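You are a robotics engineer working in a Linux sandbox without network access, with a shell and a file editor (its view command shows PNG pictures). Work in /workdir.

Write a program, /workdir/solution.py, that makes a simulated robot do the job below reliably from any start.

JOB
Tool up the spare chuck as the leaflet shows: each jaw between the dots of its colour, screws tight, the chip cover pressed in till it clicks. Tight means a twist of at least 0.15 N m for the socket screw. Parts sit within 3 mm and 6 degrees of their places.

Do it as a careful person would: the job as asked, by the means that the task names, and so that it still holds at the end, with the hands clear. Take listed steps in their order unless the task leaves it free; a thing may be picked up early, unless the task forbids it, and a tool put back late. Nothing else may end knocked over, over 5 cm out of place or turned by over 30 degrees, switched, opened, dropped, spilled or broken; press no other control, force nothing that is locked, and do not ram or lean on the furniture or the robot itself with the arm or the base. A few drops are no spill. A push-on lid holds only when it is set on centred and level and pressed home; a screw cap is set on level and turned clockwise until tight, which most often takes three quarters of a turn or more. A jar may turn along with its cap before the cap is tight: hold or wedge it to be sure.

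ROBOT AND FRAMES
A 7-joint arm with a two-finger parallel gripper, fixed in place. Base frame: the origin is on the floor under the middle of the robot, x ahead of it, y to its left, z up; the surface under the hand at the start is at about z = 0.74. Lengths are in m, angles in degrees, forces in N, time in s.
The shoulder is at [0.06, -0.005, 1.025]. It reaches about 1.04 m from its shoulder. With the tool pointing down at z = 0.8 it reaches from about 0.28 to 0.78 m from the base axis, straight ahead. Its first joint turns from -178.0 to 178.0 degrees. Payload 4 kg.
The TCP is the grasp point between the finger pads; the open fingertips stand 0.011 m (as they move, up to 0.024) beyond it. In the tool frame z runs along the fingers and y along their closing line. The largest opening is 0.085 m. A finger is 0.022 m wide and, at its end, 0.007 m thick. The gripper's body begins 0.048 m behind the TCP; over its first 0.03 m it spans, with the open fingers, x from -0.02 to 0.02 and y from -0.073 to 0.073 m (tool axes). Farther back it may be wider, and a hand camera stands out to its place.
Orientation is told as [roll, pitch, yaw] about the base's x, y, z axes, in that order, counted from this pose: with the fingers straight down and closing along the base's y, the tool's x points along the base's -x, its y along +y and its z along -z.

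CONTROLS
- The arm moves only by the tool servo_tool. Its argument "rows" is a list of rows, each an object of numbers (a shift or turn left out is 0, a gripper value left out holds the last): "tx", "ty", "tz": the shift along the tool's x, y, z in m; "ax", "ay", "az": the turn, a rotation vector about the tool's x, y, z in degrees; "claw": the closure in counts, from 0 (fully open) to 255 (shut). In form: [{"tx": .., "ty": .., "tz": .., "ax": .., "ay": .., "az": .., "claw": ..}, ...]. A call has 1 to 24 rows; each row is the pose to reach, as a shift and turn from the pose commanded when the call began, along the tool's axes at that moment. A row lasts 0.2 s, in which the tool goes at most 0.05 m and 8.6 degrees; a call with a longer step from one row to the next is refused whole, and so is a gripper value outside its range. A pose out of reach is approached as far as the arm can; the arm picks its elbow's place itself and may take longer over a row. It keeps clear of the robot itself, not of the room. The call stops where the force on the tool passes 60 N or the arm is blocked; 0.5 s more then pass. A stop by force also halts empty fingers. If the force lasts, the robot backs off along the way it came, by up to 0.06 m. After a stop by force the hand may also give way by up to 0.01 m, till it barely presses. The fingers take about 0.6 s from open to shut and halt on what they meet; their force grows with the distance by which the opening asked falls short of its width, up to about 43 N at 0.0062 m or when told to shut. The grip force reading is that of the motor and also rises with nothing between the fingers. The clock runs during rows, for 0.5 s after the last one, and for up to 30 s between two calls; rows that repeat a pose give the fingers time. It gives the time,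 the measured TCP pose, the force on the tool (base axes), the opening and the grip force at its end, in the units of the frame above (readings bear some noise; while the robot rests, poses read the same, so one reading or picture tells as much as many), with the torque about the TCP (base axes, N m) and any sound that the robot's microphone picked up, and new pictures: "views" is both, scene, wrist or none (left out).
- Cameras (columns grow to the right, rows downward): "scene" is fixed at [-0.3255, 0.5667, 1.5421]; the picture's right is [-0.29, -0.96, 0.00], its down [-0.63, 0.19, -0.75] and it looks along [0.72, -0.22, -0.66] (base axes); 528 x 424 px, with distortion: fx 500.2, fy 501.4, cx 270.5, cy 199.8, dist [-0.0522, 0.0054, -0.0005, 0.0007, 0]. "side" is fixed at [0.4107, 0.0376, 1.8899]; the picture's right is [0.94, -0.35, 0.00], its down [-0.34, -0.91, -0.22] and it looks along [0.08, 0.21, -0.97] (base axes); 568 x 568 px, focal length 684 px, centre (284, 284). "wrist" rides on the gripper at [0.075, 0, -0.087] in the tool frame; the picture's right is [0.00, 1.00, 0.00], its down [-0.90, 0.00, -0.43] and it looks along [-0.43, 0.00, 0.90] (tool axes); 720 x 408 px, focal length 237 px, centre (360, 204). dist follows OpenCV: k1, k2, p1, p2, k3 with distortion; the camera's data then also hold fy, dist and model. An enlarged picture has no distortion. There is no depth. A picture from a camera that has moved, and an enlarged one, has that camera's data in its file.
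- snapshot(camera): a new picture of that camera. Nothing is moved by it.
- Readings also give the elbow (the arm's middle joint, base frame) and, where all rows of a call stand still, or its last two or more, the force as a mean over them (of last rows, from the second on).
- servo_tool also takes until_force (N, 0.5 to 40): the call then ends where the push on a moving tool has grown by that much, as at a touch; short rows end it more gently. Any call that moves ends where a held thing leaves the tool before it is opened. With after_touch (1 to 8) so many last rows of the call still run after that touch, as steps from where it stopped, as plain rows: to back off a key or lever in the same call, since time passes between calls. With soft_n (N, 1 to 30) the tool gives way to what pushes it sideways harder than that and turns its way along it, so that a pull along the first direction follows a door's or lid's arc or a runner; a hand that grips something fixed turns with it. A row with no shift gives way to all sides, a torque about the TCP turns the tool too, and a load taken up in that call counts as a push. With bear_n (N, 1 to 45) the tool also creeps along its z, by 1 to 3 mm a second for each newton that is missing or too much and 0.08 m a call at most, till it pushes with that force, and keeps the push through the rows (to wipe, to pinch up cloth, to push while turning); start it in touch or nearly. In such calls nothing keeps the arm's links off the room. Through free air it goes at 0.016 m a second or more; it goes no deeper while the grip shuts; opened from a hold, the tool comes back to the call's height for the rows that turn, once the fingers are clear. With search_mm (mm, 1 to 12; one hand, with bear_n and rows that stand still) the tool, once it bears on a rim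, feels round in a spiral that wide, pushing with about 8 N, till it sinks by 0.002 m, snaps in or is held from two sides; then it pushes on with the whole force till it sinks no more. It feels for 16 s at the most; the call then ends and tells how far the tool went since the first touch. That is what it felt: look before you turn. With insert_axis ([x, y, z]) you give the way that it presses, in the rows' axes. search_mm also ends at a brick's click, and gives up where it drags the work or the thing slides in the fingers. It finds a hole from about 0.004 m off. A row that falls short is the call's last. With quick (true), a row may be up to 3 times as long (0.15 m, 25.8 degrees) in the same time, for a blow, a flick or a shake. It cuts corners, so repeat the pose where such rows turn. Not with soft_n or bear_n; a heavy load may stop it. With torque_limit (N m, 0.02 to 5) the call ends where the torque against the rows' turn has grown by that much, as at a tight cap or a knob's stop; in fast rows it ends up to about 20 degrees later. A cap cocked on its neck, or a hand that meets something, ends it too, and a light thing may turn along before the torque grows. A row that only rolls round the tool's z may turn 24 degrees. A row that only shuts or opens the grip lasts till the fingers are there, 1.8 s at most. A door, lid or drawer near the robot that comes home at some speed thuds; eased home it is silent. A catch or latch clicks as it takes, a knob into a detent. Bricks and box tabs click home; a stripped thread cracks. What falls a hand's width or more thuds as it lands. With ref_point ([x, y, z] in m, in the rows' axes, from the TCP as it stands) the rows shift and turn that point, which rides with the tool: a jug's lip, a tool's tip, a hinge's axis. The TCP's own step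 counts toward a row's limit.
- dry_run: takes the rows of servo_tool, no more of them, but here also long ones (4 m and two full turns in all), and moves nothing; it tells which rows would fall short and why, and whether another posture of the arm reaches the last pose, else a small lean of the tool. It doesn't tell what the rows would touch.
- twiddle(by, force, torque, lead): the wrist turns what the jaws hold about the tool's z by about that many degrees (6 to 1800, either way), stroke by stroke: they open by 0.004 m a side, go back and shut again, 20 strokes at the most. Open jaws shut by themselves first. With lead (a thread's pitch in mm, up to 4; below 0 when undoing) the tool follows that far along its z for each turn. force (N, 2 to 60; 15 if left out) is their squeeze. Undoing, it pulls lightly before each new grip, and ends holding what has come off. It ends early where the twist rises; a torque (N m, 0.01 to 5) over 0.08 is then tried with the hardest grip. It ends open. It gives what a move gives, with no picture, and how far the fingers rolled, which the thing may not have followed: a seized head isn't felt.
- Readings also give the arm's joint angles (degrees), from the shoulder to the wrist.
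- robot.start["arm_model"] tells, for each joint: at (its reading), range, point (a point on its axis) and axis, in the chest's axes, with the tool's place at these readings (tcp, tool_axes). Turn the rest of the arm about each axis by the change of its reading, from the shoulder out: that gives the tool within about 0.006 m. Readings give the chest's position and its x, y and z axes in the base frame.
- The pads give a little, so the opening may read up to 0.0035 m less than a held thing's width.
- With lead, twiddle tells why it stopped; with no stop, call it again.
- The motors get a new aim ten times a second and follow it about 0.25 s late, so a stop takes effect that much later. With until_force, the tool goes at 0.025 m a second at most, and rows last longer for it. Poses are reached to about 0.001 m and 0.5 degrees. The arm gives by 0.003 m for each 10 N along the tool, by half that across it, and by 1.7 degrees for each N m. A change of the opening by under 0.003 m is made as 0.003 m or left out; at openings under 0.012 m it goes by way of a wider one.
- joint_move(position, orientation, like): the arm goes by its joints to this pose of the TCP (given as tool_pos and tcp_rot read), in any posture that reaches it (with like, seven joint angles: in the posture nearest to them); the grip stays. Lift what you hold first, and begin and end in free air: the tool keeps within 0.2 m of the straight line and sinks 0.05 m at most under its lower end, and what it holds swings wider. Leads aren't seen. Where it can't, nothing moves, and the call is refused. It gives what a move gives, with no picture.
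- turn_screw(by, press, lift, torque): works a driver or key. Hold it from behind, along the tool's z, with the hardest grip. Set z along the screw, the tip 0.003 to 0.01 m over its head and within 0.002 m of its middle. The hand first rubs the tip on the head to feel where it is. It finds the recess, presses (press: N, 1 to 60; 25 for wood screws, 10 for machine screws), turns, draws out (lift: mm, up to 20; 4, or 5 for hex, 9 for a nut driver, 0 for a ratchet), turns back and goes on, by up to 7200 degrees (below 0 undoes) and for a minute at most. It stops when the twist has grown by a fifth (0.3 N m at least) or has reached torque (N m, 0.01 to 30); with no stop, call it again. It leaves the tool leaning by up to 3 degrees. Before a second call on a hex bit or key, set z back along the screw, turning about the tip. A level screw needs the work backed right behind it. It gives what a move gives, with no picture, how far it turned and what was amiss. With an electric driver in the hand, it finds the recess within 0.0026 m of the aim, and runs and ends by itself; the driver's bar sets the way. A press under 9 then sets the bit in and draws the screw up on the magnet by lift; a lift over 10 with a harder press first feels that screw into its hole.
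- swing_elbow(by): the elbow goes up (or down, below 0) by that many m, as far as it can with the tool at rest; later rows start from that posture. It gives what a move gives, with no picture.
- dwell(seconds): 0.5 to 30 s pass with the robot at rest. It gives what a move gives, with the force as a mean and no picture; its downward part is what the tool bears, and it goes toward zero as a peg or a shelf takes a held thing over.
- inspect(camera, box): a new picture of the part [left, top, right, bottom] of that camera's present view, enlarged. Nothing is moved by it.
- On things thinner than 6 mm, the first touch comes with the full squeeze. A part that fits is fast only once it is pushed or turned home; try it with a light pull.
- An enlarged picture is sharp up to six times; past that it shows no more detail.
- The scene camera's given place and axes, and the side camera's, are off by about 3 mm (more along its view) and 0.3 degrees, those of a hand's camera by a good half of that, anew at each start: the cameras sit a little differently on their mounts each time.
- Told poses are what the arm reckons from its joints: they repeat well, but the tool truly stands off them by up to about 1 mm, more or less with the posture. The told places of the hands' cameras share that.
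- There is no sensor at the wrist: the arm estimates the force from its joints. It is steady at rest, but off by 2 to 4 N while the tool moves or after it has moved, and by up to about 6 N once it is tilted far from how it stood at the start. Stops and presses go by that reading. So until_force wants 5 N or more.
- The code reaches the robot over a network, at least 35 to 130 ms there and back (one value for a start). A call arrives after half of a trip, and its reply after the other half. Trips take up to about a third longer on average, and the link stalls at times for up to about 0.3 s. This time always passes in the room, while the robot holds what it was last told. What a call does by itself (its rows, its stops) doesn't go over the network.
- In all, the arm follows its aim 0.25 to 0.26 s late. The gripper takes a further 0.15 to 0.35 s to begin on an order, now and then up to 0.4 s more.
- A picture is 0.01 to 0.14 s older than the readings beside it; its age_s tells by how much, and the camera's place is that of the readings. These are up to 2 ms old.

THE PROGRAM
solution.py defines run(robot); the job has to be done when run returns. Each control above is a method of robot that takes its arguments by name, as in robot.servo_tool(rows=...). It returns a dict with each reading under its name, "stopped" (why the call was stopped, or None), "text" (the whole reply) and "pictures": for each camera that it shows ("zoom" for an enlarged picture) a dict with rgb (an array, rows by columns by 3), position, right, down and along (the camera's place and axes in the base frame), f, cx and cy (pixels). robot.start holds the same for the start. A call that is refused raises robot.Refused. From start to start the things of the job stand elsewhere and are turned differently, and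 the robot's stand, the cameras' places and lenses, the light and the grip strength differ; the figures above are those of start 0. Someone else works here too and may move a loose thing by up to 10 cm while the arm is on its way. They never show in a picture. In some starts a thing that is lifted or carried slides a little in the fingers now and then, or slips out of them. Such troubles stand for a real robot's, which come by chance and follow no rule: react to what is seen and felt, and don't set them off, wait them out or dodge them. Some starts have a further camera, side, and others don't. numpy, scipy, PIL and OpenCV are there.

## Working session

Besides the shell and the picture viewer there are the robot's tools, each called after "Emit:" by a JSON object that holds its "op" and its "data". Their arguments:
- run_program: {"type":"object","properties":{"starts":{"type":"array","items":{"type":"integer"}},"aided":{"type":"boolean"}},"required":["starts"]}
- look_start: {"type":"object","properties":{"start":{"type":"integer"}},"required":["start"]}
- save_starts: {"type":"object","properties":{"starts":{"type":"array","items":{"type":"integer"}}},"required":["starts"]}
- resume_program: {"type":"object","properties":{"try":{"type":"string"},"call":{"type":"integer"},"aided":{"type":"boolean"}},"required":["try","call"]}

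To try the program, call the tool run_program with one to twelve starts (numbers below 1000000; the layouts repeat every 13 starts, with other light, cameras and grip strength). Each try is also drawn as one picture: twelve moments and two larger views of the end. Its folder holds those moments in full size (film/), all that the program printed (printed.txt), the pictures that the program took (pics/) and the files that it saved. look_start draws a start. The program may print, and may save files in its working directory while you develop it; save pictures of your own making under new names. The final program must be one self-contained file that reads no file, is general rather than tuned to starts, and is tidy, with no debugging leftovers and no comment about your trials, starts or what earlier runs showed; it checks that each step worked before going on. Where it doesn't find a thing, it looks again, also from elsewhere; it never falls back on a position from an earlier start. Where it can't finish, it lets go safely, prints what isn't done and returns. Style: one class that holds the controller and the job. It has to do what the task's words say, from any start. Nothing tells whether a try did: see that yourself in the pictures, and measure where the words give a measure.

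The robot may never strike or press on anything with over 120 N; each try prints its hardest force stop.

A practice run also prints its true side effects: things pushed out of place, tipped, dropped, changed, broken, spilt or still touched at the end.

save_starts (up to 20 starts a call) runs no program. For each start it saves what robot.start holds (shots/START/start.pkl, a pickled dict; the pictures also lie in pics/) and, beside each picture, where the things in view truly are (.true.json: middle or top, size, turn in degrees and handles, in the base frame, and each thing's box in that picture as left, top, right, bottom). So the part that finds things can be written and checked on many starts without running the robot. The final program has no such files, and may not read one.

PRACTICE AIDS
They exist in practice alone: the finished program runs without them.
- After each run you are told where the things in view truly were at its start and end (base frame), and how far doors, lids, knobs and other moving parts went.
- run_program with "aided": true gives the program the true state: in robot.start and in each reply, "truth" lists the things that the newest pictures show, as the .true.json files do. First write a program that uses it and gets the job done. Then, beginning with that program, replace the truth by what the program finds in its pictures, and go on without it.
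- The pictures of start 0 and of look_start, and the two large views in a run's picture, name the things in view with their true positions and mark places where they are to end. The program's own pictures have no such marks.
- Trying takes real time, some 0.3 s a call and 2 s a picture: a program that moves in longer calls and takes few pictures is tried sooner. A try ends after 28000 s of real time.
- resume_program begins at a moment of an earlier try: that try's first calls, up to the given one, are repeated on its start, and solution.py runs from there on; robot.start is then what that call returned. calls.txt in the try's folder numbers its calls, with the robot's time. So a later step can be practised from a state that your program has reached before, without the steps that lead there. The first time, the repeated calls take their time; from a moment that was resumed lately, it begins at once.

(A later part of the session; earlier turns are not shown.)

```bash
cd /workdir && ls && wc -l src/*.py && cat src/f_hands.py
```

```text
base.py
build.py
c1.py
c2.py
c3.py
c4.py
colstat.py
e1.py
e2.py
e3.py
e4.py
e5.py
ed.py
exp1.py
fails.py
fit0.py
h1.py
h2.py
h3.py
h4.py
hard.pkl
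k1.py
k2.py
k3.py
kv.py
ls1.py
meas.py
mont.py
o1.txt
o2.txt
off.py
p1.py
p2.py
pics
runs
seg.sh
sh1.py
sh2.py
sh3.py
shots
sl.py
solution.py
src
src_013
src_017
src_020
src_026
src_028
src_033
src_035
start0
t1.py
t10.py
t11.py
t12.py
t13.py
t14.py
t15.py
t16.py
t17.py
t18.py
t19.py
t2.py
t20.py
t21.py
t22.py
t23.py
t24.py
t25.py
t26.py
t27.py
t28.py
t29.py
t3.py
t4.py
t5.py
t6.py
t7.py
t8.py
t9.py
tl.py
tq.py
truth.py
tt.py
tw.py
tw2.py
tw3.py
v1.py
v2.py
v3.py
v4.py
v5.py
w1.py
z1.py
zz.py
  204 src/a_geometry.py
  110 src/b_kinds.py
  440 src/c_vision.py
  257 src/d_motion.py
  211 src/e_plan.py
  261 src/f_hands.py
  159 src/g_job.py
  191 src/z_dev.py
 1833 total

    # ------------------------------------------------------------ picking up

    def choose(self, step):
        """The grasp for the handiest loose part for a step; looks first for one that has gone missing."""
        if step.kind in self.missing or not self.stock(step.kind):
            self.search(step.kind, self.missing.pop(step.kind, None))
        parts = sorted(self.stock(step.kind), key=lambda part: (not part.rough, -part.score))[:4]
        handy = [part for part in parts if not part.rough
                 and sum(norm(tool[:3, 3] - middle(part)) < 0.04 for tool in self.failed) % 3 < 2]
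        for part in parts:
            if plan := (None if part.rough else self.best_plan(handy, step.at)) or self.rescue(part):
                return plan
            handy = [other for other in handy if other is not part]
            self.miss(part, middle(part))
        step.failures += 2
        raise RuntimeError("it cannot be taken as it lies" if parts else "it was not found")

    def fetch(self, step):
        """Looks closely at a part, grips it and lifts it. Returns the pose to which it is to be brought."""
        plan = self.choose(step)
        for _ in range(4):
            part, point = plan.part, middle(plan.part)
            self.go(plan.tool @ pose((0, 0, -0.08)), plan.opening)
            if part.rough:
                return self.grip(plan)
            view = self.look(point, 0.055)
            seen = [other for other in self.review([view]) if other.kind == step.kind]
            if all(norm(middle(other) - point) > 0.02 for other in seen):
                seen = [part] if self.track(view, part, 0.22, 0.6) else []
            if not seen:
                self.failed.append(plan.tool)
                self.miss(part, point)
            plan = self.best_plan(seen, step.at, point)
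            if plan is None:
                plan = self.choose(step)
                continue
            move = inv(self.tool) @ plan.tool
            if norm(middle(plan.part) - point) < 0.02 and norm(move[:2, 3]) < 0.02 and norm(turn_of(move)) < 25:
                return self.grip(plan)
        raise RuntimeError("it could not be seen well enough to take it")

    def grip(self, plan):
        """Comes down on a part, with a last look on the way, shuts the fingers on it and lifts it."""
        part, above = plan.part, plan.tool @ pose((0, 0, -0.065))
        hold = inv(plan.tool) @ part.at
        self.follow([above], opening=plan.opening)
        self.follow([plan.tool @ pose((0, 0, -0.03))], 0.005, until_force=12)
        if not part.rough and not self.track(self.look(middle(part), part.form.radius + 0.012), part, 0.15, 0.3):
            self.back_out(plan, above, "it is no longer where it was")
        self.follow([part.at @ inv(hold)], 0.005, until_force=12)
        if self.tool[2, 3] - (part.at @ inv(hold))[2, 3] > 0.003:
            self.back_out(plan, above, "the fingers do not get round it")
        self.ease()
        width = self.set_fingers(0)
        if not (0.005 if part.rough else plan.width - 0.0045) < width < plan.width + 0.0025:
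            self.back_out(plan, above, "the fingers did not get hold of it")
        part.hold = shifted(hold, (inv(self.tool) @ part.at - hold)[:3, 3] * (1, 0, 1))
        part.width, part.spot = width if part.rough else plan.width, plan.spot
        self.held = part
        self.loose = [other for other in self.loose if other is not part]
        self.follow([shifted(self.tool, 0.035 * UP)], 0.012)
        self.check_hold()
        return plan.place

    def back_out(self, plan, above, reason):
        """Gives a pick up."""
        self.set_fingers(plan.opening)
        self.follow([above])
        self.failed.append(plan.tool)
        self.miss(plan.part, middle(plan.part))
        raise RuntimeError(reason)

    def check_hold(self):
        """Raises if the held part has left the fingers, and notes where to look for it."""
        if self.held is not None and self.reply["opening"] < (0.003 if self.held.rough else self.held.width - 0.0055):
            self.miss(self.held, self.tool[:3, 3])
            self.held = None
            raise RuntimeError("it slipped out of the fingers")

    # ------------------------------------------------------------ putting in

    def measure_hold(self):
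        """Sees how the held part really sits in the fingers: as it was taken, or slid down in them."""
        part, blockers = self.held, self.obstacles(loose=False)
        at = self.tool @ part.hold
        view = self.look(apply(at, part.form.middle), 0.7 * part.form.radius + 0.016)
        x, _, z = -(UP + at[:3, :3] @ part.at[2, :3]) @ self.tool[:3, :3]  # the mean of down then and now
        axes, fits = self.tool @ pose(apply(part.hold, part.spot), pitch=heading((z, x))), []
        for slide, doubt in ((0, 0), (0.0025, 0.04), (0.005, 0.06)):
            shift = slide * axes[:3, 2]
            slid, share = self.fit([view], part.form, shifted(at, shift), (0.45, 0.3, 0.9, 0.5, 1.5, 0.5),
                                   shifted(axes, shift), blockers)
            fits.append((slid, share - doubt))
        at, share = max(fits, key=lambda fit: fit[1])
        if share > 0.2:
            part.hold = inv(self.tool) @ at

    def measure_seat(self, place):
        """A seat in the chuck or the holder as the camera sees it from here, which takes the arm's errors out."""
        part = self.held
        form, at, slack = CHUCK, self.chuck, (0.7, 0.7, 0.2, 0, 0, 0.2)
        if not self.on_chuck(place):
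            form, at, slack = HOLDER, next(at for form, at in self.fixtures if form is HOLDER), (2, 2, 0, 0, 0, 1)
        view = self.look(place[:3, 3] + 0.01 * UP, 0.06)
        blockers = [(other.form, other.at) for other in self.fitted()] + [(part.form, self.tool @ part.hold)]
        seen, share = self.fit([view], form, at, slack, pose(place[:3, 3]), blockers)
        return seen @ inv(at) @ place if share > 0.2 else place

    def aim(self, place):
        """The tool pose at which the held part is let go at a place; a round part keeps its turn."""
        part = self.held
        if KINDS[part.kind].same is ANY_YAW:
            place = place @ pose(yaw=turn_of(inv(place) @ self.tool @ part.hold)[2])
        return shifted(place @ inv(part.hold), UP * self.release_room(part, place, part.hold, part.width)[1])

    def is_down(self, place, drop):
        """Whether the held part has come down to where it may be let go."""
        part = self.held
        self.check_hold()
        if (self.tool @ part.hold - place)[2, 3] > drop + 0.003:
            self.measure_hold()
        slack = 0.004 if part.form is COVER else 0.003
        return (self.tool @ part.hold - place)[2, 3] < max(drop + slack, KINDS[part.kind].drop * MM)

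    def lower(self, place, drop):
        """Lowers the held part till it is down or catches; true if it is down."""
        self.ease()
        self.follow([shifted(self.tool, ((place - self.tool @ self.held.hold)[2, 3] + drop) * UP)], 0.004, until_force=8)
        return self.is_down(place, drop)

    def insert(self, place):
        """Brings the held part over its seat and slides it in, feeling for the hole if it catches."""
        part = self.held
        stroke = KINDS[part.kind].stroke * MM
        self.go(shifted(place @ inv(part.hold), (stroke + 0.018) * UP))
        self.measure_hold()
        place = self.measure_seat(place)
        goal = self.aim(place)
        drop = (goal @ part.hold - place)[2, 3]
        above, tip = shifted(goal, (stroke - drop + 0.003) * UP), part.hold[:3, 3].copy()
        self.align(above, tip)
        if self.lower(place, drop) or self.lower(place, drop):
            return
        if lean(self.tool) < 20:
            for _ in range(2):
                self.ease()
                self.bear(10, search_mm=4)
                if self.is_down(place, drop):
                    return
        else:  # the arm's own search goes by a force reading that is poor with the hand tilted
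            for turn in (0, 180, 90, 270):
                self.follow([shifted(self.tool, (above - self.tool)[2, 3] * UP)])
                self.align(shifted(above, 1.5 * MM * along(heading(above[:3, 0]) + turn)), tip)
                if self.lower(place, drop):
                    return
        raise RuntimeError("it does not go in")

    def set_down(self, place):
        """Puts the held part on the bench or into the holder, to take it anew."""
        if self.held.form is SCREW and self.holder_hole(place[:3, 3], 2 * MM) is not None:
            self.insert(place)
        else:
            self.go(shifted(place @ inv(self.held.hold), 0.025 * UP))
            if not self.held.rough:
                self.measure_hold()
            goal = self.aim(place)
            self.follow([shifted(goal, 0.008 * UP)], 0.01, until_force=12)
            self.follow([shifted(self.tool, (goal - self.tool)[2, 3] * UP)], 0.003, until_force=6)
            self.check_hold()
        part = self.let_go()
        part.at = place
        self.loose.append(part)
        self.failed = [tool for tool in self.failed if norm(tool[:3, 3] - middle(part)) > 0.04]
        if part.rough or min(abs(resting(part.form, *rest)[2, 2] - place[2, 2]) for rest in KINDS[part.kind].rests) > 0.1:
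            self.miss(part, middle(part))

    def press_home(self):
        """Presses the held cover down until it has clicked, and not popped out since."""
        for force in (30, 36, 42):
            self.bear(force, 15)
            if any(sound in self.heard.rpartition("pop")[2] for sound in ("snap", "click")):
                return
        raise RuntimeError("it did not click")

    def let_go(self):
        """Opens the fingers a little and lifts them off the part, which is returned."""
        part, self.held = self.held, None
        self.ease()
        self.set_fingers(part.width + 0.005)
        self.follow([shifted(self.tool, 0.04 * UP)], 0.015)
        return part

    def fit_part(self, step):
        """Takes a part of the step's kind, puts it into its seat and sees that it sits; or lays it down handier."""
        place = self.fetch(step)
        if not self.on_chuck(place):
            step.failures += 0.3
            fallen = self.on_chuck(self.held.at)
            self.set_down(place)
            if fallen:
                self.audit()
            return
        self.insert(place)
        if step.form is COVER:
            self.press_home()
        self.let_go()
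        if not self.sits(step):
            self.miss(step, middle(step))
            raise RuntimeError("it does not sit in its place")
        step.placed = True

    # ------------------------------------------------------------ tightening

    def work_head(self, grip, *moves):
        """One call round a screw's head. A move is an angle to turn to, or "open" or "shut" for the fingers."""
        angles, claws = [], {}
        for move in moves:
            if move in ("open", "shut"):
                claws[len(angles)] = claw(HEAD_ROOM if move == "open" else 0)
                angles.append(grip.angle)
            else:
                angles += list(np.linspace(grip.angle, move, int(abs(move - grip.angle) / 20) + 2)[1:])
                grip.angle = move
        poses = [grip.axis @ pose(grip.height * MM * UP, yaw=angle) @ grip.hand for angle in angles]
        if self.send(poses, claws, self.commanded, quick=True)["stopped"] and self.reply["opening"] > 0.005:
            raise RuntimeError("turning was stopped: " + self.reply["stopped"])
        return self.reply["ft_torque"][2]

    def twist(self, grip, height, stagger):
        """The most twist that a screw's head meets in a stroke; a mean over several, as the reading is rough."""
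        self.work_head(grip, "open")
        grip.height, twists = height, []
        for _ in range(6):
            idle = self.work_head(grip, "open", SWING)
            stroke = [self.work_head(grip, "shut", 45 + stagger - SWING)]
            stroke += [self.work_head(grip, rest + stagger - SWING) for rest in (30, 15, 0)]
            if self.reply["opening"] < 0.005:  # the fingers have slid off the head
                return 0.0
            twists.append(np.array(stroke) - idle)
        return np.mean(twists, 0).max()

    def tighten(self, screw):
        """Runs a screw down with the fingers, in short strokes beside the jaw's step, until it is tight."""
        grip = Record(axis=screw.station @ pose((0.066, 0, 0.028 + fingertip(0.013))), height=2.2, angle=0)
        grip.hand = min((pose((0.0045, 0, 0), yaw=yaw) @ TOOL_DOWN for yaw in (0, 180)),
                        key=lambda hand: abs(self.joints(grip.axis @ hand)[0][0, 6]))
        tool = shifted(grip.axis @ grip.hand, grip.height * MM * UP)
        self.go(shifted(tool, 0.03 * UP), HEAD_ROOM + 0.002)
        self.align(shifted(tool, 0.016 * UP), inv(grip.hand)[:3, 3])
        self.follow([shifted(self.tool, UP * (tool - self.tool)[2, 3])], 0.004, until_force=12)
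        if (self.tool - tool)[2, 3] > 0.002:
            raise RuntimeError("the fingers do not get round the screw's head")
        self.commanded = tool
        for _ in range(13):
            self.work_head(grip, *["open", SWING, "shut", -SWING] * 3)
        screw.doubtful = not any(self.twist(grip, *way) >= TIGHT + margin for *way, margin in TWIST_TRIES)
        self.work_head(grip, "open", 0)
        self.follow([shifted(self.tool, 0.035 * UP)], 0.015)
        if not self.sits(screw, [THREAD]):
            raise RuntimeError("the screw's head does not lie on the jaw")
```

```bash
cd /workdir && cat src/g_job.py
```

```text
    # ------------------------------------------------------------ checking and searching

    def fitted(self):
        return [step for step in self.steps if step.placed]

    def stock(self, kind):
        return [part for part in self.loose if part.kind == kind]

    def miss(self, part, point):
        """Notes that a part has to be looked for round a point."""
        self.loose = [other for other in self.loose if other is not part]
        self.missing[part.kind] = point.copy()

    def shows(self, step, views, depths=None):
        """Whether these pictures show a step's part in its seat; a screw may be just entered or run down."""
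        blockers = [(CHUCK, self.chuck)] + [(other.form, other.at) for other in self.fitted() if other is not step]
        for depth in depths or ([0, THREAD] if step.form is SCREW else [0]):
            seat = shifted(step.at, -depth * UP)
            at, share = self.fit(views, step.form, seat, (1.2, 1.2, 0, 0, 0, 1.5), blockers=blockers)
            if (share > 0.2 and norm(apply(at - seat, step.form.middle)) < 0.002
                    and self.colour_share(views, step, at, blockers) > 0.8):
                return True
        return False

    def sits(self, step, depths=None):
        """Looks from above, if need be from several sides, whether a step's part is in its seat."""
        yaw = self.yaw()
        for turn in (0, 70, -70):
            self.view_from(middle(step), 0.1, yaw + turn, 0.01)
            if self.shows(step, [self.look(middle(step), 0.7 * step.form.radius + 0.018)], depths):
                return True
        return False

    def audit(self):
        """Checks whether the part last in hand has fallen into its seat, and that all that was fitted still sits."""
        views = self.circle_chuck()
        step = next((step for step in self.steps if not step.done), None)
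        if step and not step.placed:
            if step.form is not COVER and self.shows(step, views) and self.sits(step):
                step.placed = True
                self.missing.pop(step.kind, None)
            elif any(self.on_chuck(part.at) for part in self.strays(step.kind, views)):
                self.missing[step.kind] = middle(step)
                return  # it may hide others, so they are checked when it has been taken off
        for step in self.fitted():
            covered = step.form is KEY and any(jaw.form is JAW and jaw.station is step.station for jaw in self.fitted())
            if not covered and not self.shows(step, views) and not self.sits(step):
                step.placed = step.done = False
                self.miss(step, middle(step))

    def lacking(self, kind):
        """How many parts of a kind are still needed beyond those whose place is known."""
        return sum(step.kind == kind and not step.placed for step in self.steps) - len(self.stock(kind))

    def comb(self, enough):
        """Sweeps the bench again, on one arc after another, until enough is found. Returns the pictures."""
        centre, pictures = heading(self.chuck[:3, 3] - self.shoulder), []
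        for radius in (0.5, 0.62, 0.43):
            if not enough():
                views = self.sweep(centre + np.arange(-64, 65, 16) + 80 * (0.58 - radius), radius)
                self.review(views)
                pictures += views
        return pictures

    def search(self, kind, point):
        """Looks for a part of this kind: round the point where it was last, on the chuck and all over the bench."""
        target = max(0, self.lacking(kind) - 1)
        looks = [self.circle_chuck]
        if point is not None:
            looks.insert(int(norm((point - self.chuck[:3, 3])[:2]) < 0.15), lambda: self.circle_point(point))
        for take in looks:
            views = take()
            if take == self.circle_chuck:
                self.loose += self.strays(kind, views)
            self.review(views)
            if self.lacking(kind) <= target:
                return
        for spot in self.suspects(kind, self.comb(lambda: self.lacking(kind) <= target))[:4]:
            if self.lacking(kind) > target:
                self.review(views := self.circle_point(spot))
            if self.lacking(kind) > target:
                self.loose += self.fit_anyhow(kind, views, [spot])

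    # ------------------------------------------------------------ the job

    def list_steps(self):
        """The parts to fit, in the leaflet's order; of three alike, the one with the farthest seat comes first."""
        stations = {colour: self.chuck @ pose(yaw=angle) for colour, angle in self.stations.items()}
        groups = [[("chip cover", "chip cover", self.chuck)]]
        groups += [[(f"{word} ({colour})", f"{colour} jaw" if word == "jaw" else word, station)
                    for colour, station in stations.items()] for word in ("jaw key", "jaw", "screw", "stop post")]
        for group in groups:
            steps = [Record(name=name, kind=kind, form=KINDS[kind].form, station=station, placed=False, done=False,
                            doubtful=False, at=station @ KINDS[kind].seat, failures=0) for name, kind, station in group]
            self.steps += sorted(steps, key=lambda step: -norm(step.at[:3, 3] - self.shoulder))

    def do(self, step):
        if not step.placed:
            self.fit_part(step)
        if step.placed and step.form is SCREW:
            self.tighten(step)
        step.done = step.placed

    def get_clear(self):
        """Frees the hand: lowers a held part onto what is under it, lets go and rises."""
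        if self.held is not None:
            self.follow([shifted(self.tool, UP * (self.bench - self.tool[2, 3]))], 0.005, until_force=8)
            self.miss(self.held, self.tool[:3, 3])
            self.let_go()
        elif self.reply["grip_force"] > 10:
            self.set_fingers(self.reply["opening"] + 0.007)
        self.follow([self.within_reach(shifted(self.tool, 0.03 * UP))], 0.015)

    def recover(self):
        """After a mishap: puts a held part back, gets the hand clear and checks the chuck if it was near."""
        near = self.steps and norm((self.tool - self.chuck)[:2, 3]) < 0.15
        if self.held is not None:
            try:
                self.follow([self.within_reach(shifted(self.tool, 0.03 * UP))], 0.012)
                self.check_hold()
                self.set_down(self.held.at)
            except RuntimeError as trouble:
                print(f"putting it back: {trouble}")
        self.get_clear()
        if near:
            self.audit()

    def work(self):
        """Does the steps in order, each again if it goes wrong, and checks the whole at the end."""
        start, check = (Record(name=name, failures=0) for name in ("finding the chuck", "the last check"))
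        step, troubled, checked = start, False, False
        while step.failures < 9 and not checked:
            try:
                if troubled:
                    self.recover()
                    troubled = False
                step = next((step for step in self.steps if not step.done), check if self.steps else start)
                if step is start:
                    self.survey()
                    self.list_steps()
                    self.comb(lambda: max(map(self.lacking, KINDS)) <= 0)
                elif step is check:
                    self.audit()
                    checked = all(step.done for step in self.steps)
                    check.failures += 3
                else:
                    self.do(step)
            except (RuntimeError, self.robot.Refused) as trouble:
                print(f"{step.name}: {trouble}")
                step.failures, troubled = step.failures + 1, True
        self.get_clear()
        undone = [step.name for step in self.steps if not step.done] if self.steps else [start.name]
        undone += [f"{step.name} is in, but was not felt to be tight" for step in self.steps if step.doubtful]
        print("Not done: " + ", ".join(undone) if undone else "The chuck is tooled up.")


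def run(robot):
    ChuckSetter(robot).work()
```

```bash
cd /workdir && cat src/e_plan.py src/b_kinds.py
```

```text
    # ------------------------------------------------------------ choosing a grasp

    @staticmethod
    def closing_lines(at, axis):
        """The directions in which the fingers may close on an axis of a part; nearly level ones are made level."""
        if axis is not None:
            lines = [at[:3, axis]]
        elif lean(at) < 15:
            lines = [at[:3, :3] @ along(angle) for angle in range(0, 180, 15)]
        else:
            level = along(heading(at[:3, 2]) + 90)
            lines = [Rotation.from_rotvec(roll * at[:3, 2], degrees=True).apply(level) for roll in (0, 25, -25)]
        return [along(heading(line)) if abs(line[2]) < 0.17 else line for line in lines if abs(line[2]) < 0.7]

    def grasps(self, part):
        """Ways to take a part as it lies: (cost, tool pose, width, the spot pinched in the part's frame)."""
        floor = apply(part.at, part.form.every)[:, 2].min() + 1.4 * MM
        for rank, (axis, width, first, last, reaches) in enumerate(KINDS[part.kind].grips):
            face = np.array(list(product(*(np.unique(np.linspace(*ends, 7)) for ends in zip(first, last))))) * MM
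            points, width = apply(part.at, face), width * MM
            slides = [0] if axis is None and lean(part.at) < 15 else np.arange(-3, 4) * 3.5 * MM
            for line, side, tilt in product(self.closing_lines(part.at, axis), (1, -1), TILTS):
                frame = pose(points.mean(0), roll=np.degrees(np.arcsin(side * line[2])), yaw=heading(side * line) - 90)
                frame = frame @ pose(pitch=180 + tilt)
                across, _, deep = apply(inv(frame), points).T
                height = frame[2, 3] - floor - PAD * abs(frame[2, 0]) - (width / 2 + 0.007) * abs(line[2])
                for (order, reach), slide in product(enumerate(reaches), slides):
                    depth = min(deep.min() + reach * MM, (height + slide * frame[2, 0] - order * MM) / -frame[2, 2])
                    bite = np.minimum(depth - deep, PAD - np.abs(across - slide)) / MM
                    if bite.max() > 3.6:
                        cost = (10 * rank + 7 * order + 0.4 * abs(tilt) + 2 * abs(slide) / MM + 50 * abs(line[2])
                                + 10 * max(0, 6 - bite.max()))
                        tool = shifted(frame, frame[:3, :3] @ (slide, 0, depth - fingertip(width)))
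                        yield cost, tool, width, face[bite > 0].mean(0)

    @staticmethod
    def rough_grasp(part, yaw, tilt, roll, slide, rise):
        """A way to get hold of a part anyhow (degrees, mm), in the same form; None unless the pads meet steep sides."""
        points = apply(part.at, part.form.points)
        height = points[:, 2].min() + (1.4 + abs(rise)) * MM + PAD * np.sin(np.radians(abs(tilt)))
        frame = pose((*points.mean(0)[:2], height), yaw=yaw) @ pose((slide * MM, 0, 0), roll) @ pose(pitch=180 + tilt)
        across, span, deep = apply(inv(frame), points).T
        bite = np.minimum(-deep, PAD - np.abs(across))
        width = np.ptp(span[bite > 0]) if bite.max() > 0.004 else 0
        if not 0.006 < width < 0.07 or width - np.ptp(span[bite > 0.002]) > MM:
            return None
        cost = 2 * width / MM + 4 * abs(rise) + 0.4 * abs(tilt) + abs(roll) + 2 * abs(slide)
        tool = frame @ pose((0, span[bite > 0].min() + width / 2, -fingertip(width)))
        return cost, tool, width, part.form.points[bite > 0].mean(0)

    def rough_grasps(self, part):
        """Rough grasps from all round; where there is little room for them, more near those that have most."""
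        others, chance, found = self.obstacles(but=part), np.random.default_rng(len(self.failed)), []

        def gap(cost, tool, width, spot):
            ways, boxes = [tool, tool @ pose((0, 0, -0.08))], hand_boxes(width + 0.006, fingertip(width))
            if not self.joints(ways)[1].all():
                return -1
            low = apply(tool, box_corners(boxes))[..., 2].min() - self.bench
            return min(8 * low, self.room(tool, boxes, others), self.room(shifted(tool, 0.015 * UP), boxes, others))
        ways = product(range(0, 360, 15), TILTS[:11], [0], (0, 4, -4, 8, -8), np.arange(0, 30, 2.5))
        for spread in (2, 1.5, 1, 0.5, 0):
            found += [(gap(*grasp), way, grasp) for way in ways if (grasp := self.rough_grasp(part, *way))]
            best = [(room, way) for room, way, _ in sorted(found, key=lambda one: -one[0])[:15]]
            ways = [way + chance.normal(size=5) * (5, 4, 4, 2, 1) * spread for room, way in best * 40 if room < 0.004]
        return [grasp for room, _, grasp in found if room > MM]

    def grasp_room(self, part, tool, width):
        """The cost of a grasp's tightness, and the opening to come in with; an endless cost if it is blocked."""
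        others, tip = self.obstacles(but=part), fingertip(width)
        if apply(tool, box_corners(hand_boxes(width)))[..., 2].min() < self.bench + MM:
            return np.inf, None
        for extra, spare in ((0, 0.012), (12, 0.006)):
            boxes = hand_boxes(width + spare, tip)
            gap = self.room(tool, boxes, others)
            if gap < MM or self.room(tool, boxes, [(part.form, part.at)]) < MM:
                continue
            ways = [tool @ pose((0, 0, -back)) for back in (0.015, 0.04, 0.08)]
            ways += [shifted(tool, UP * rise) for rise in (0.015, 0.035)]
            gap = min(gap, *(self.room(way, boxes, others) for way in ways))
            if gap > MM:
                return extra + 4 * max(0, 6 - gap / MM), width + spare
        return np.inf, None

    def on_chuck(self, at):
        return norm((at - self.chuck)[:2, 3]) < 0.085

    def is_seat(self, place):
        """Whether a place is one into which a part slides: on the chuck, or a hole of the holder."""
        return self.on_chuck(place) or self.holder_hole(place[:3, 3], MM) is not None

    def release_room(self, part, place, hold, width):
        """The cost of letting a part go at a place, and how far above it that must be; endless if it cannot be."""
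        boxes, others = hand_boxes(width + 0.005, fingertip(width)), self.obstacles(but=part)
        for drop in range(0, 1 + (KINDS[part.kind].drop if self.is_seat(place) else 6), 3):
            tool = shifted(place @ inv(hold), drop * MM * UP)
            gap = apply(tool, box_corners(boxes))[..., 2].min() - self.bench
            for rise in (0, 0.015, 0.04):
                gap = min(gap, self.room(shifted(tool, UP * rise), boxes, others)) if gap > 0.8 * MM else gap
            if gap > 0.8 * MM:
                return 3 * max(0, 4 - gap / MM) + 4 * drop, drop * MM
        return np.inf, 0

    def plan(self, part, places, limit, suits=lambda index: True):
        """The best grasp, under a limit of cost, that takes a part to one of these poses that suits, or None."""
        grasps = list(self.rough_grasps(part) if part.rough else self.grasps(part)) if places else []
        if not grasps:
            return None
        costs, tools, widths, spots = map(np.array, zip(*grasps))
        angles, fine = self.joints(tools)
        lifted, backed = tools.copy(), tools @ pose((0, 0, -0.08))
        lifted[:, 2, 3] += 0.035
        fine &= self.joints(lifted)[1] & self.joints(backed)[1]
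        costs = costs + 0.04 * np.abs(angles[:, 6] - self.reply["joint angles"][6])
        for before in self.failed:
            likeness = np.abs((tools[:, :3, :3] * before[:3, :3]).sum(1)).min(1)
            costs += 30 * (likeness > 0.99) * (norm((tools - before)[:, :3, 3], axis=1) < 0.02)
        same = [pose(part.form.middle, *turn) @ pose(-part.form.middle)
                for turn in KINDS[part.kind].same[:1 if part.rough else None]]
        seats = np.array([place @ turn for place in places for turn in same])
        holds = inv(part.at) @ tools
        pairs = np.argwhere(fine[:, None] & (holds[:, :3, 2] @ seats[:, 2, :3].T < -0.45)
                            & (np.abs(holds[:, :3, 1] @ seats[:, 2, :3].T) < 0.3))
        picks, drops = pairs[np.random.default_rng(0).permutation(len(pairs))[:MOST_PAIRS]].T
        goals = seats[drops] @ holds[picks]
        if not len(goals):
            return None
        raised = goals.copy()
        raised[:, 2, 3] += 0.04
        there, fine = self.joints(goals)
        tilts = np.degrees(np.arccos(-goals[:, 2, 2].clip(-1, 1)))
        camera_low = (goals[:, 2, 0] < -0.3) & np.array([self.is_seat(seat) for seat in seats])[drops]
        totals = (costs[picks] + (0.8 + camera_low) * tilts + 1.5 * (tilts - 44).clip(0)
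                  + 0.04 * np.abs(there[:, 6] - angles[picks, 6]) + 0.3 * (45 - there[:, 3]).clip(0))
        totals[~(fine & self.joints(raised)[1])] = np.inf
        best, taking, leaving, suiting = Record(cost=limit), {}, {}, {}
        for index in np.argsort(totals):
            if totals[index] >= best.cost or len(taking) + len(leaving) > (500 if best.cost < limit else 2500):
                break
            pick, seat, which = picks[index], seats[drops[index]], drops[index] // len(same)
            if pick not in taking:
                taking[pick] = self.grasp_room(part, tools[pick], widths[pick])
            cost = totals[index] + taking[pick][0]
            if cost < best.cost and suiting.get(which, True):
                key = (goals[index].round(4) + 0.0).tobytes()
                if key not in leaving:
                    leaving[key] = self.release_room(part, seat, inv(holds[pick]), widths[pick])[0]
                if cost + leaving[key] < best.cost and which not in suiting:
                    suiting[which] = suits(which)
                if cost + leaving[key] < best.cost and suiting[which]:
                    best = Record(cost=cost + leaving[key], part=part, tool=tools[pick], width=widths[pick],
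                                  spot=spots[pick], opening=taking[pick][1], place=seat)
        return best if best.cost < limit else None

    def free_spots(self, part):
        """A few spots on the bench, well clear of everything else and not far from the part."""
        others = self.obstacles(but=part)

        def merit(spot):
            gap = min(distance(form, apply(inv(at), [spot + 0.01 * UP]))[0] for form, at in others)
            return min(gap, 0.09) - 0.1 * norm(spot - middle(part)) if gap > 0.045 else -1
        spots = []
        for spot in sorted(self.spots, key=merit, reverse=True):
            if merit(spot) > -1 and all(norm(spot - other) > 0.09 for other in spots):
                spots.append(spot)
        return spots[:3]

    def layings(self, part, tips):
        """Poses in which to let a part go, leaning by these angles, each with the pose in which it then rests."""
        traits = KINDS[part.kind]
        pairs = [[pose(spot, yaw=yaw) @ resting(part.form, roll, pitch + extra) for extra in (tip, 0)]
                 for (roll, pitch), tip, spot in product(traits.rests[:traits.steady], tips, self.free_spots(part))
                 for yaw in range(0, 1 if traits.same is ANY_YAW and pitch == tip == 0 else 360, 45)]
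        if part.form is SCREW:
            pairs += [[pose(hole)] * 2 for hole in self.holder_holes()
                      if all(norm((other.at[:3, 3] - hole)[:2]) > 0.03 for other in self.loose)]
        return pairs

    def detour(self, part, seat, limit, tips):
        """A grasp that takes a part to a place from which it gets to its seat more easily, or None."""
        pairs = self.layings(part, tips)
        places = [place for place, _ in pairs]
        upright = [place for place, rest in pairs if rest[2, 2] > 0.99 > part.at[2, 2]]

        def leads_on(index, goals):
            at, part.at = part.at, pairs[index][1]
            plan = self.plan(part, goals, limit - 20)
            part.at = at
            return plan is not None
        for goals in filter(None, ([seat], upright)):
            if plan := self.plan(part, places, limit + 60, lambda index: leads_on(index, goals)):
                return plan
        return None

    def rescue(self, part):
        """A rough grasp that takes a part, leaning as it does, to an open spot on the bench; or None."""
        part.rough = True
        lying = shifted(part.at, -np.r_[middle(part)[:2], apply(part.at, part.form.every)[:, 2].min()])
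        return self.plan(part, [pose(spot, yaw=yaw) @ lying for spot in self.free_spots(part)
                                for yaw in range(0, 360, 45)], np.inf)

    def best_plan(self, parts, seat, near=None):
        """The best way to get one of these parts to a seat, straight or by a detour; None if there is none."""
        for limit, tips in ((EASY, ()), (EASY, (0,)), (np.inf, ()), (np.inf, (0,)), (np.inf, (0, 35, -35))):
            plans = [self.detour(part, seat, limit, tips) if tips else self.plan(part, [seat], limit) for part in parts]
            plans = [plan for plan in plans if plan]
            if plans:
                return min(plans, key=lambda plan: plan.cost - 40 * plan.part.score
                           + (0 if near is None else 500 * norm(middle(plan.part) - near)))
        return None

# A kind of part: its shape and colour; the turns (roll, pitch) in which it can rest, the usual one first, and
# how many of them are steady; the turns that leave it the same; its seat at a station of the chuck; how far it
# slides in and how much of that it may drop (mm); and its grips. A grip is the axis pinched (None: any across z),
# the width, two corners of the face that the pads meet, and how far the fingertips may pass its nearest point (mm).
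ANY_YAW = [(0, 0, yaw) for yaw in range(0, 360, 15)]
JAW_TRAITS = dict(
    form=JAW, rests=((0, 0), (90, 0), (-90, 0), (0, 90), (180, 0), (180, 31), (0, -90)), steady=6,
    same=[(0, 0, 0)], seat=pose((0.066, 0, 0.01)), stroke=9, drop=0,
    grips=((1, 30, (-28, 0, 2), (-16, 0, 36), (25, 18, 12)), (0, 24, (-28, -5, 19), (-28, 5, 36), (14, 10)),
           (0, 54, (-13, -5, 0), (-13, 5, 18), (13, 9)), (1, 30, (-20, 0, 0), (12, 0, 18), (15, 10)),
           (2, 18, (-14, -15, 9), (10, 15, 9), (16, 10))))
KINDS = {
    "chip cover": Record(
        form=COVER, colour="dark", rests=((0, 0), (180, 0), (0, 125)), steady=3,
        same=ANY_YAW, seat=pose((0, 0, -0.008)), stroke=8, drop=0,
        grips=((None, 16, (0, 0, 16), (0, 0, 29), (13, 9)), (None, 42, (0, 0, 7.5), (0, 0, 10), (10, 7)))),
    "jaw key": Record(
        form=KEY, colour="grey", rests=((0, 0), (90, 0), (0, 90)), steady=3,
        same=list(product((0, 180), (0,), (0, 180))), seat=pose((0.04, 0, 0.003)), stroke=7, drop=0,
        grips=((1, 20, (-5, 0, 1), (5, 0, 15), (6.5, 5, 9)), (0, 12, (0, -9, 1), (0, 9, 15), (6.5, 5, 9)),
               (2, 16, (-5, -9, 8), (5, 9, 8), (8, 6)))),
    "red jaw": Record(colour="red", **JAW_TRAITS),
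    "blue jaw": Record(colour="blue", **JAW_TRAITS),
    "yellow jaw": Record(colour="yellow", **JAW_TRAITS),
    "screw": Record(
        form=SCREW, colour="dark", rests=((0, 83), (180, 0), (0, 0)), steady=1,
        same=ANY_YAW, seat=pose((0.066, 0, 0.0095)), stroke=18.5, drop=9,
        grips=((None, 14, (0, 0, 23), (0, 0, 30), (7, 5)), (2, 33, (-2, -2, 16.5), (2, 2, 16.5), (8, 6)),
               (None, 7.4, (0, 0, 2), (0, 0, 12), (12, 8)))),
    "stop post": Record(
        form=POST, colour="yellow", rests=((0, 0), (0, 90), (180, 0)), steady=3,
        same=ANY_YAW, seat=pose((0.03, 0.052, -0.012)), stroke=12, drop=3,
        grips=((None, 16, (0, 0, 26), (0, 0, 50), (22, 16, 11)), (2, 51, (-3, -3, 25.5), (3, 3, 25.5), (9, 7)),
               (None, 16, (0, 0, 13), (0, 0, 30), (14, 9)))),
}
TILTS = (0, 7, -7, 14, -14, 22, -22, 32, -32, 42, -42, 52, -52, 62, -62)
EASY = 155  # a grasp that costs more is taken only if there is no easy detour
MOST_PAIRS = 150_000  # so many pairs of a grasp and a place are weighed at the most
TIGHT = 0.15  # N m
THREAD = 0.0065  # how far a screw runs down
SWING, HEAD_ROOM = 26, 0.019  # a stroke on a screw goes this far to each side, and back at this opening
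# The tries at a screw: the fingertips' height over the jaw (mm), the angle by which the readings are staggered,
# and by how much the twist must pass TIGHT.
TWIST_TRIES = ((3.6, 0, 0.05), (3.8, 7, 0.03), (4.2, 4, 0.01), (4.0, 0, 0), (3.2, 7, 0), (3.7, 3, 0), (4.5, 7, 0))
WOOD = np.array([0.28, -0.38, 4.75])  # the bench's colour: log of red / green, of blue / green and of green


# ---------------------------------------------------------------- the hand

FULL_OPENING = 0.0851
PAD = 0.011  # half the width of a finger
TOOL_DOWN = pose(pitch=180)
CAMERA_MOUNT = pose((0.075, 0, -0.087), pitch=-25.5) @ pose(yaw=90)
CAMERA_FOCAL, CAMERA_SIZE = 237.0, np.array([720, 408])


def fingertip(opening):
    """How far the fingertips stand beyond the TCP at this opening."""
    return 0.011 + 0.93 * (np.sqrt(0.057 ** 2 - (opening / 2 - 0.005) ** 2) - 0.043)


def claw(opening):
    return int(np.clip(round(255 * (1 - opening / FULL_OPENING)), 0, 255))


def hand_boxes(opening, tip=None):
    """The hand as boxes (low corner, high corner) in the tool frame; the first six are the fingers."""
    y, z = opening / 2 / MM, (tip or fingertip(opening)) / MM
    finger = [((-11, y, z - 38), (11, y + 7, z)), ((-11, y + 7, z - 45), (11, y + 14, z - 7)),
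              ((-19, y, z - 60), (19, y + 33, z - 37))]
    mirrored = [((lo[0], -hi[1], lo[2]), (hi[0], -lo[1], hi[2])) for lo, hi in finger]
    body = [((-20, -73, -110), (20, 73, z - 60)), ((-54, -42, -127), (40, 42, -78)),
            ((0, -46, -175), (98, 46, -80)), ((-48, -48, -380), (48, 48, -120))]
    return np.array(finger + mirrored + body) * MM


def box_corners(boxes):
    picks = np.indices((2, 2, 2)).reshape(3, -1).T
    return boxes[:, picks, np.arange(3)]


def finger_shape(opening):
    """The fingers, as far as needed to tell what they hide."""
    boxes = hand_boxes(opening)[:6]
    planes = [np.vstack([np.c_[-np.eye(3), lo], np.c_[np.eye(3), -hi]]) for lo, hi in boxes]
    return Record(planes=planes, corners=list(box_corners(boxes)), middle=np.zeros(3), radius=0.1)


class ChuckSetter:
    """Drives the arm and does the job. A step that goes wrong raises RuntimeError and is tried again."""

    def __init__(self, robot):
        self.robot = robot
        self.reply = self.tool = self.commanded = None
        self.heard = ""  # the sounds so far
        self.read(robot.start)
        model = robot.start["arm_model"]
        shoulder, elbow, wrist = np.array(model["point"])[[1, 3, 5]]
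        self.shoulder = shoulder @ np.array(robot.start["chest axes"]) + robot.start["chest position"]
        self.links = norm(elbow - shoulder), norm(wrist - elbow), norm(model["tcp"] - wrist)
        self.mount = CAMERA_MOUNT
        self.wood = WOOD
        self.bench = BENCH
        self.chuck = self.stations = None
        self.fixtures, self.spots, self.steps, self.loose = [], [], [], []
        self.bare_views = []  # pictures of the chuck with nothing on it
        self.held = None
        self.missing = {}  # for a kind of part, the point where one was last
        self.failed = []  # tool poses from which a pick did not work
```

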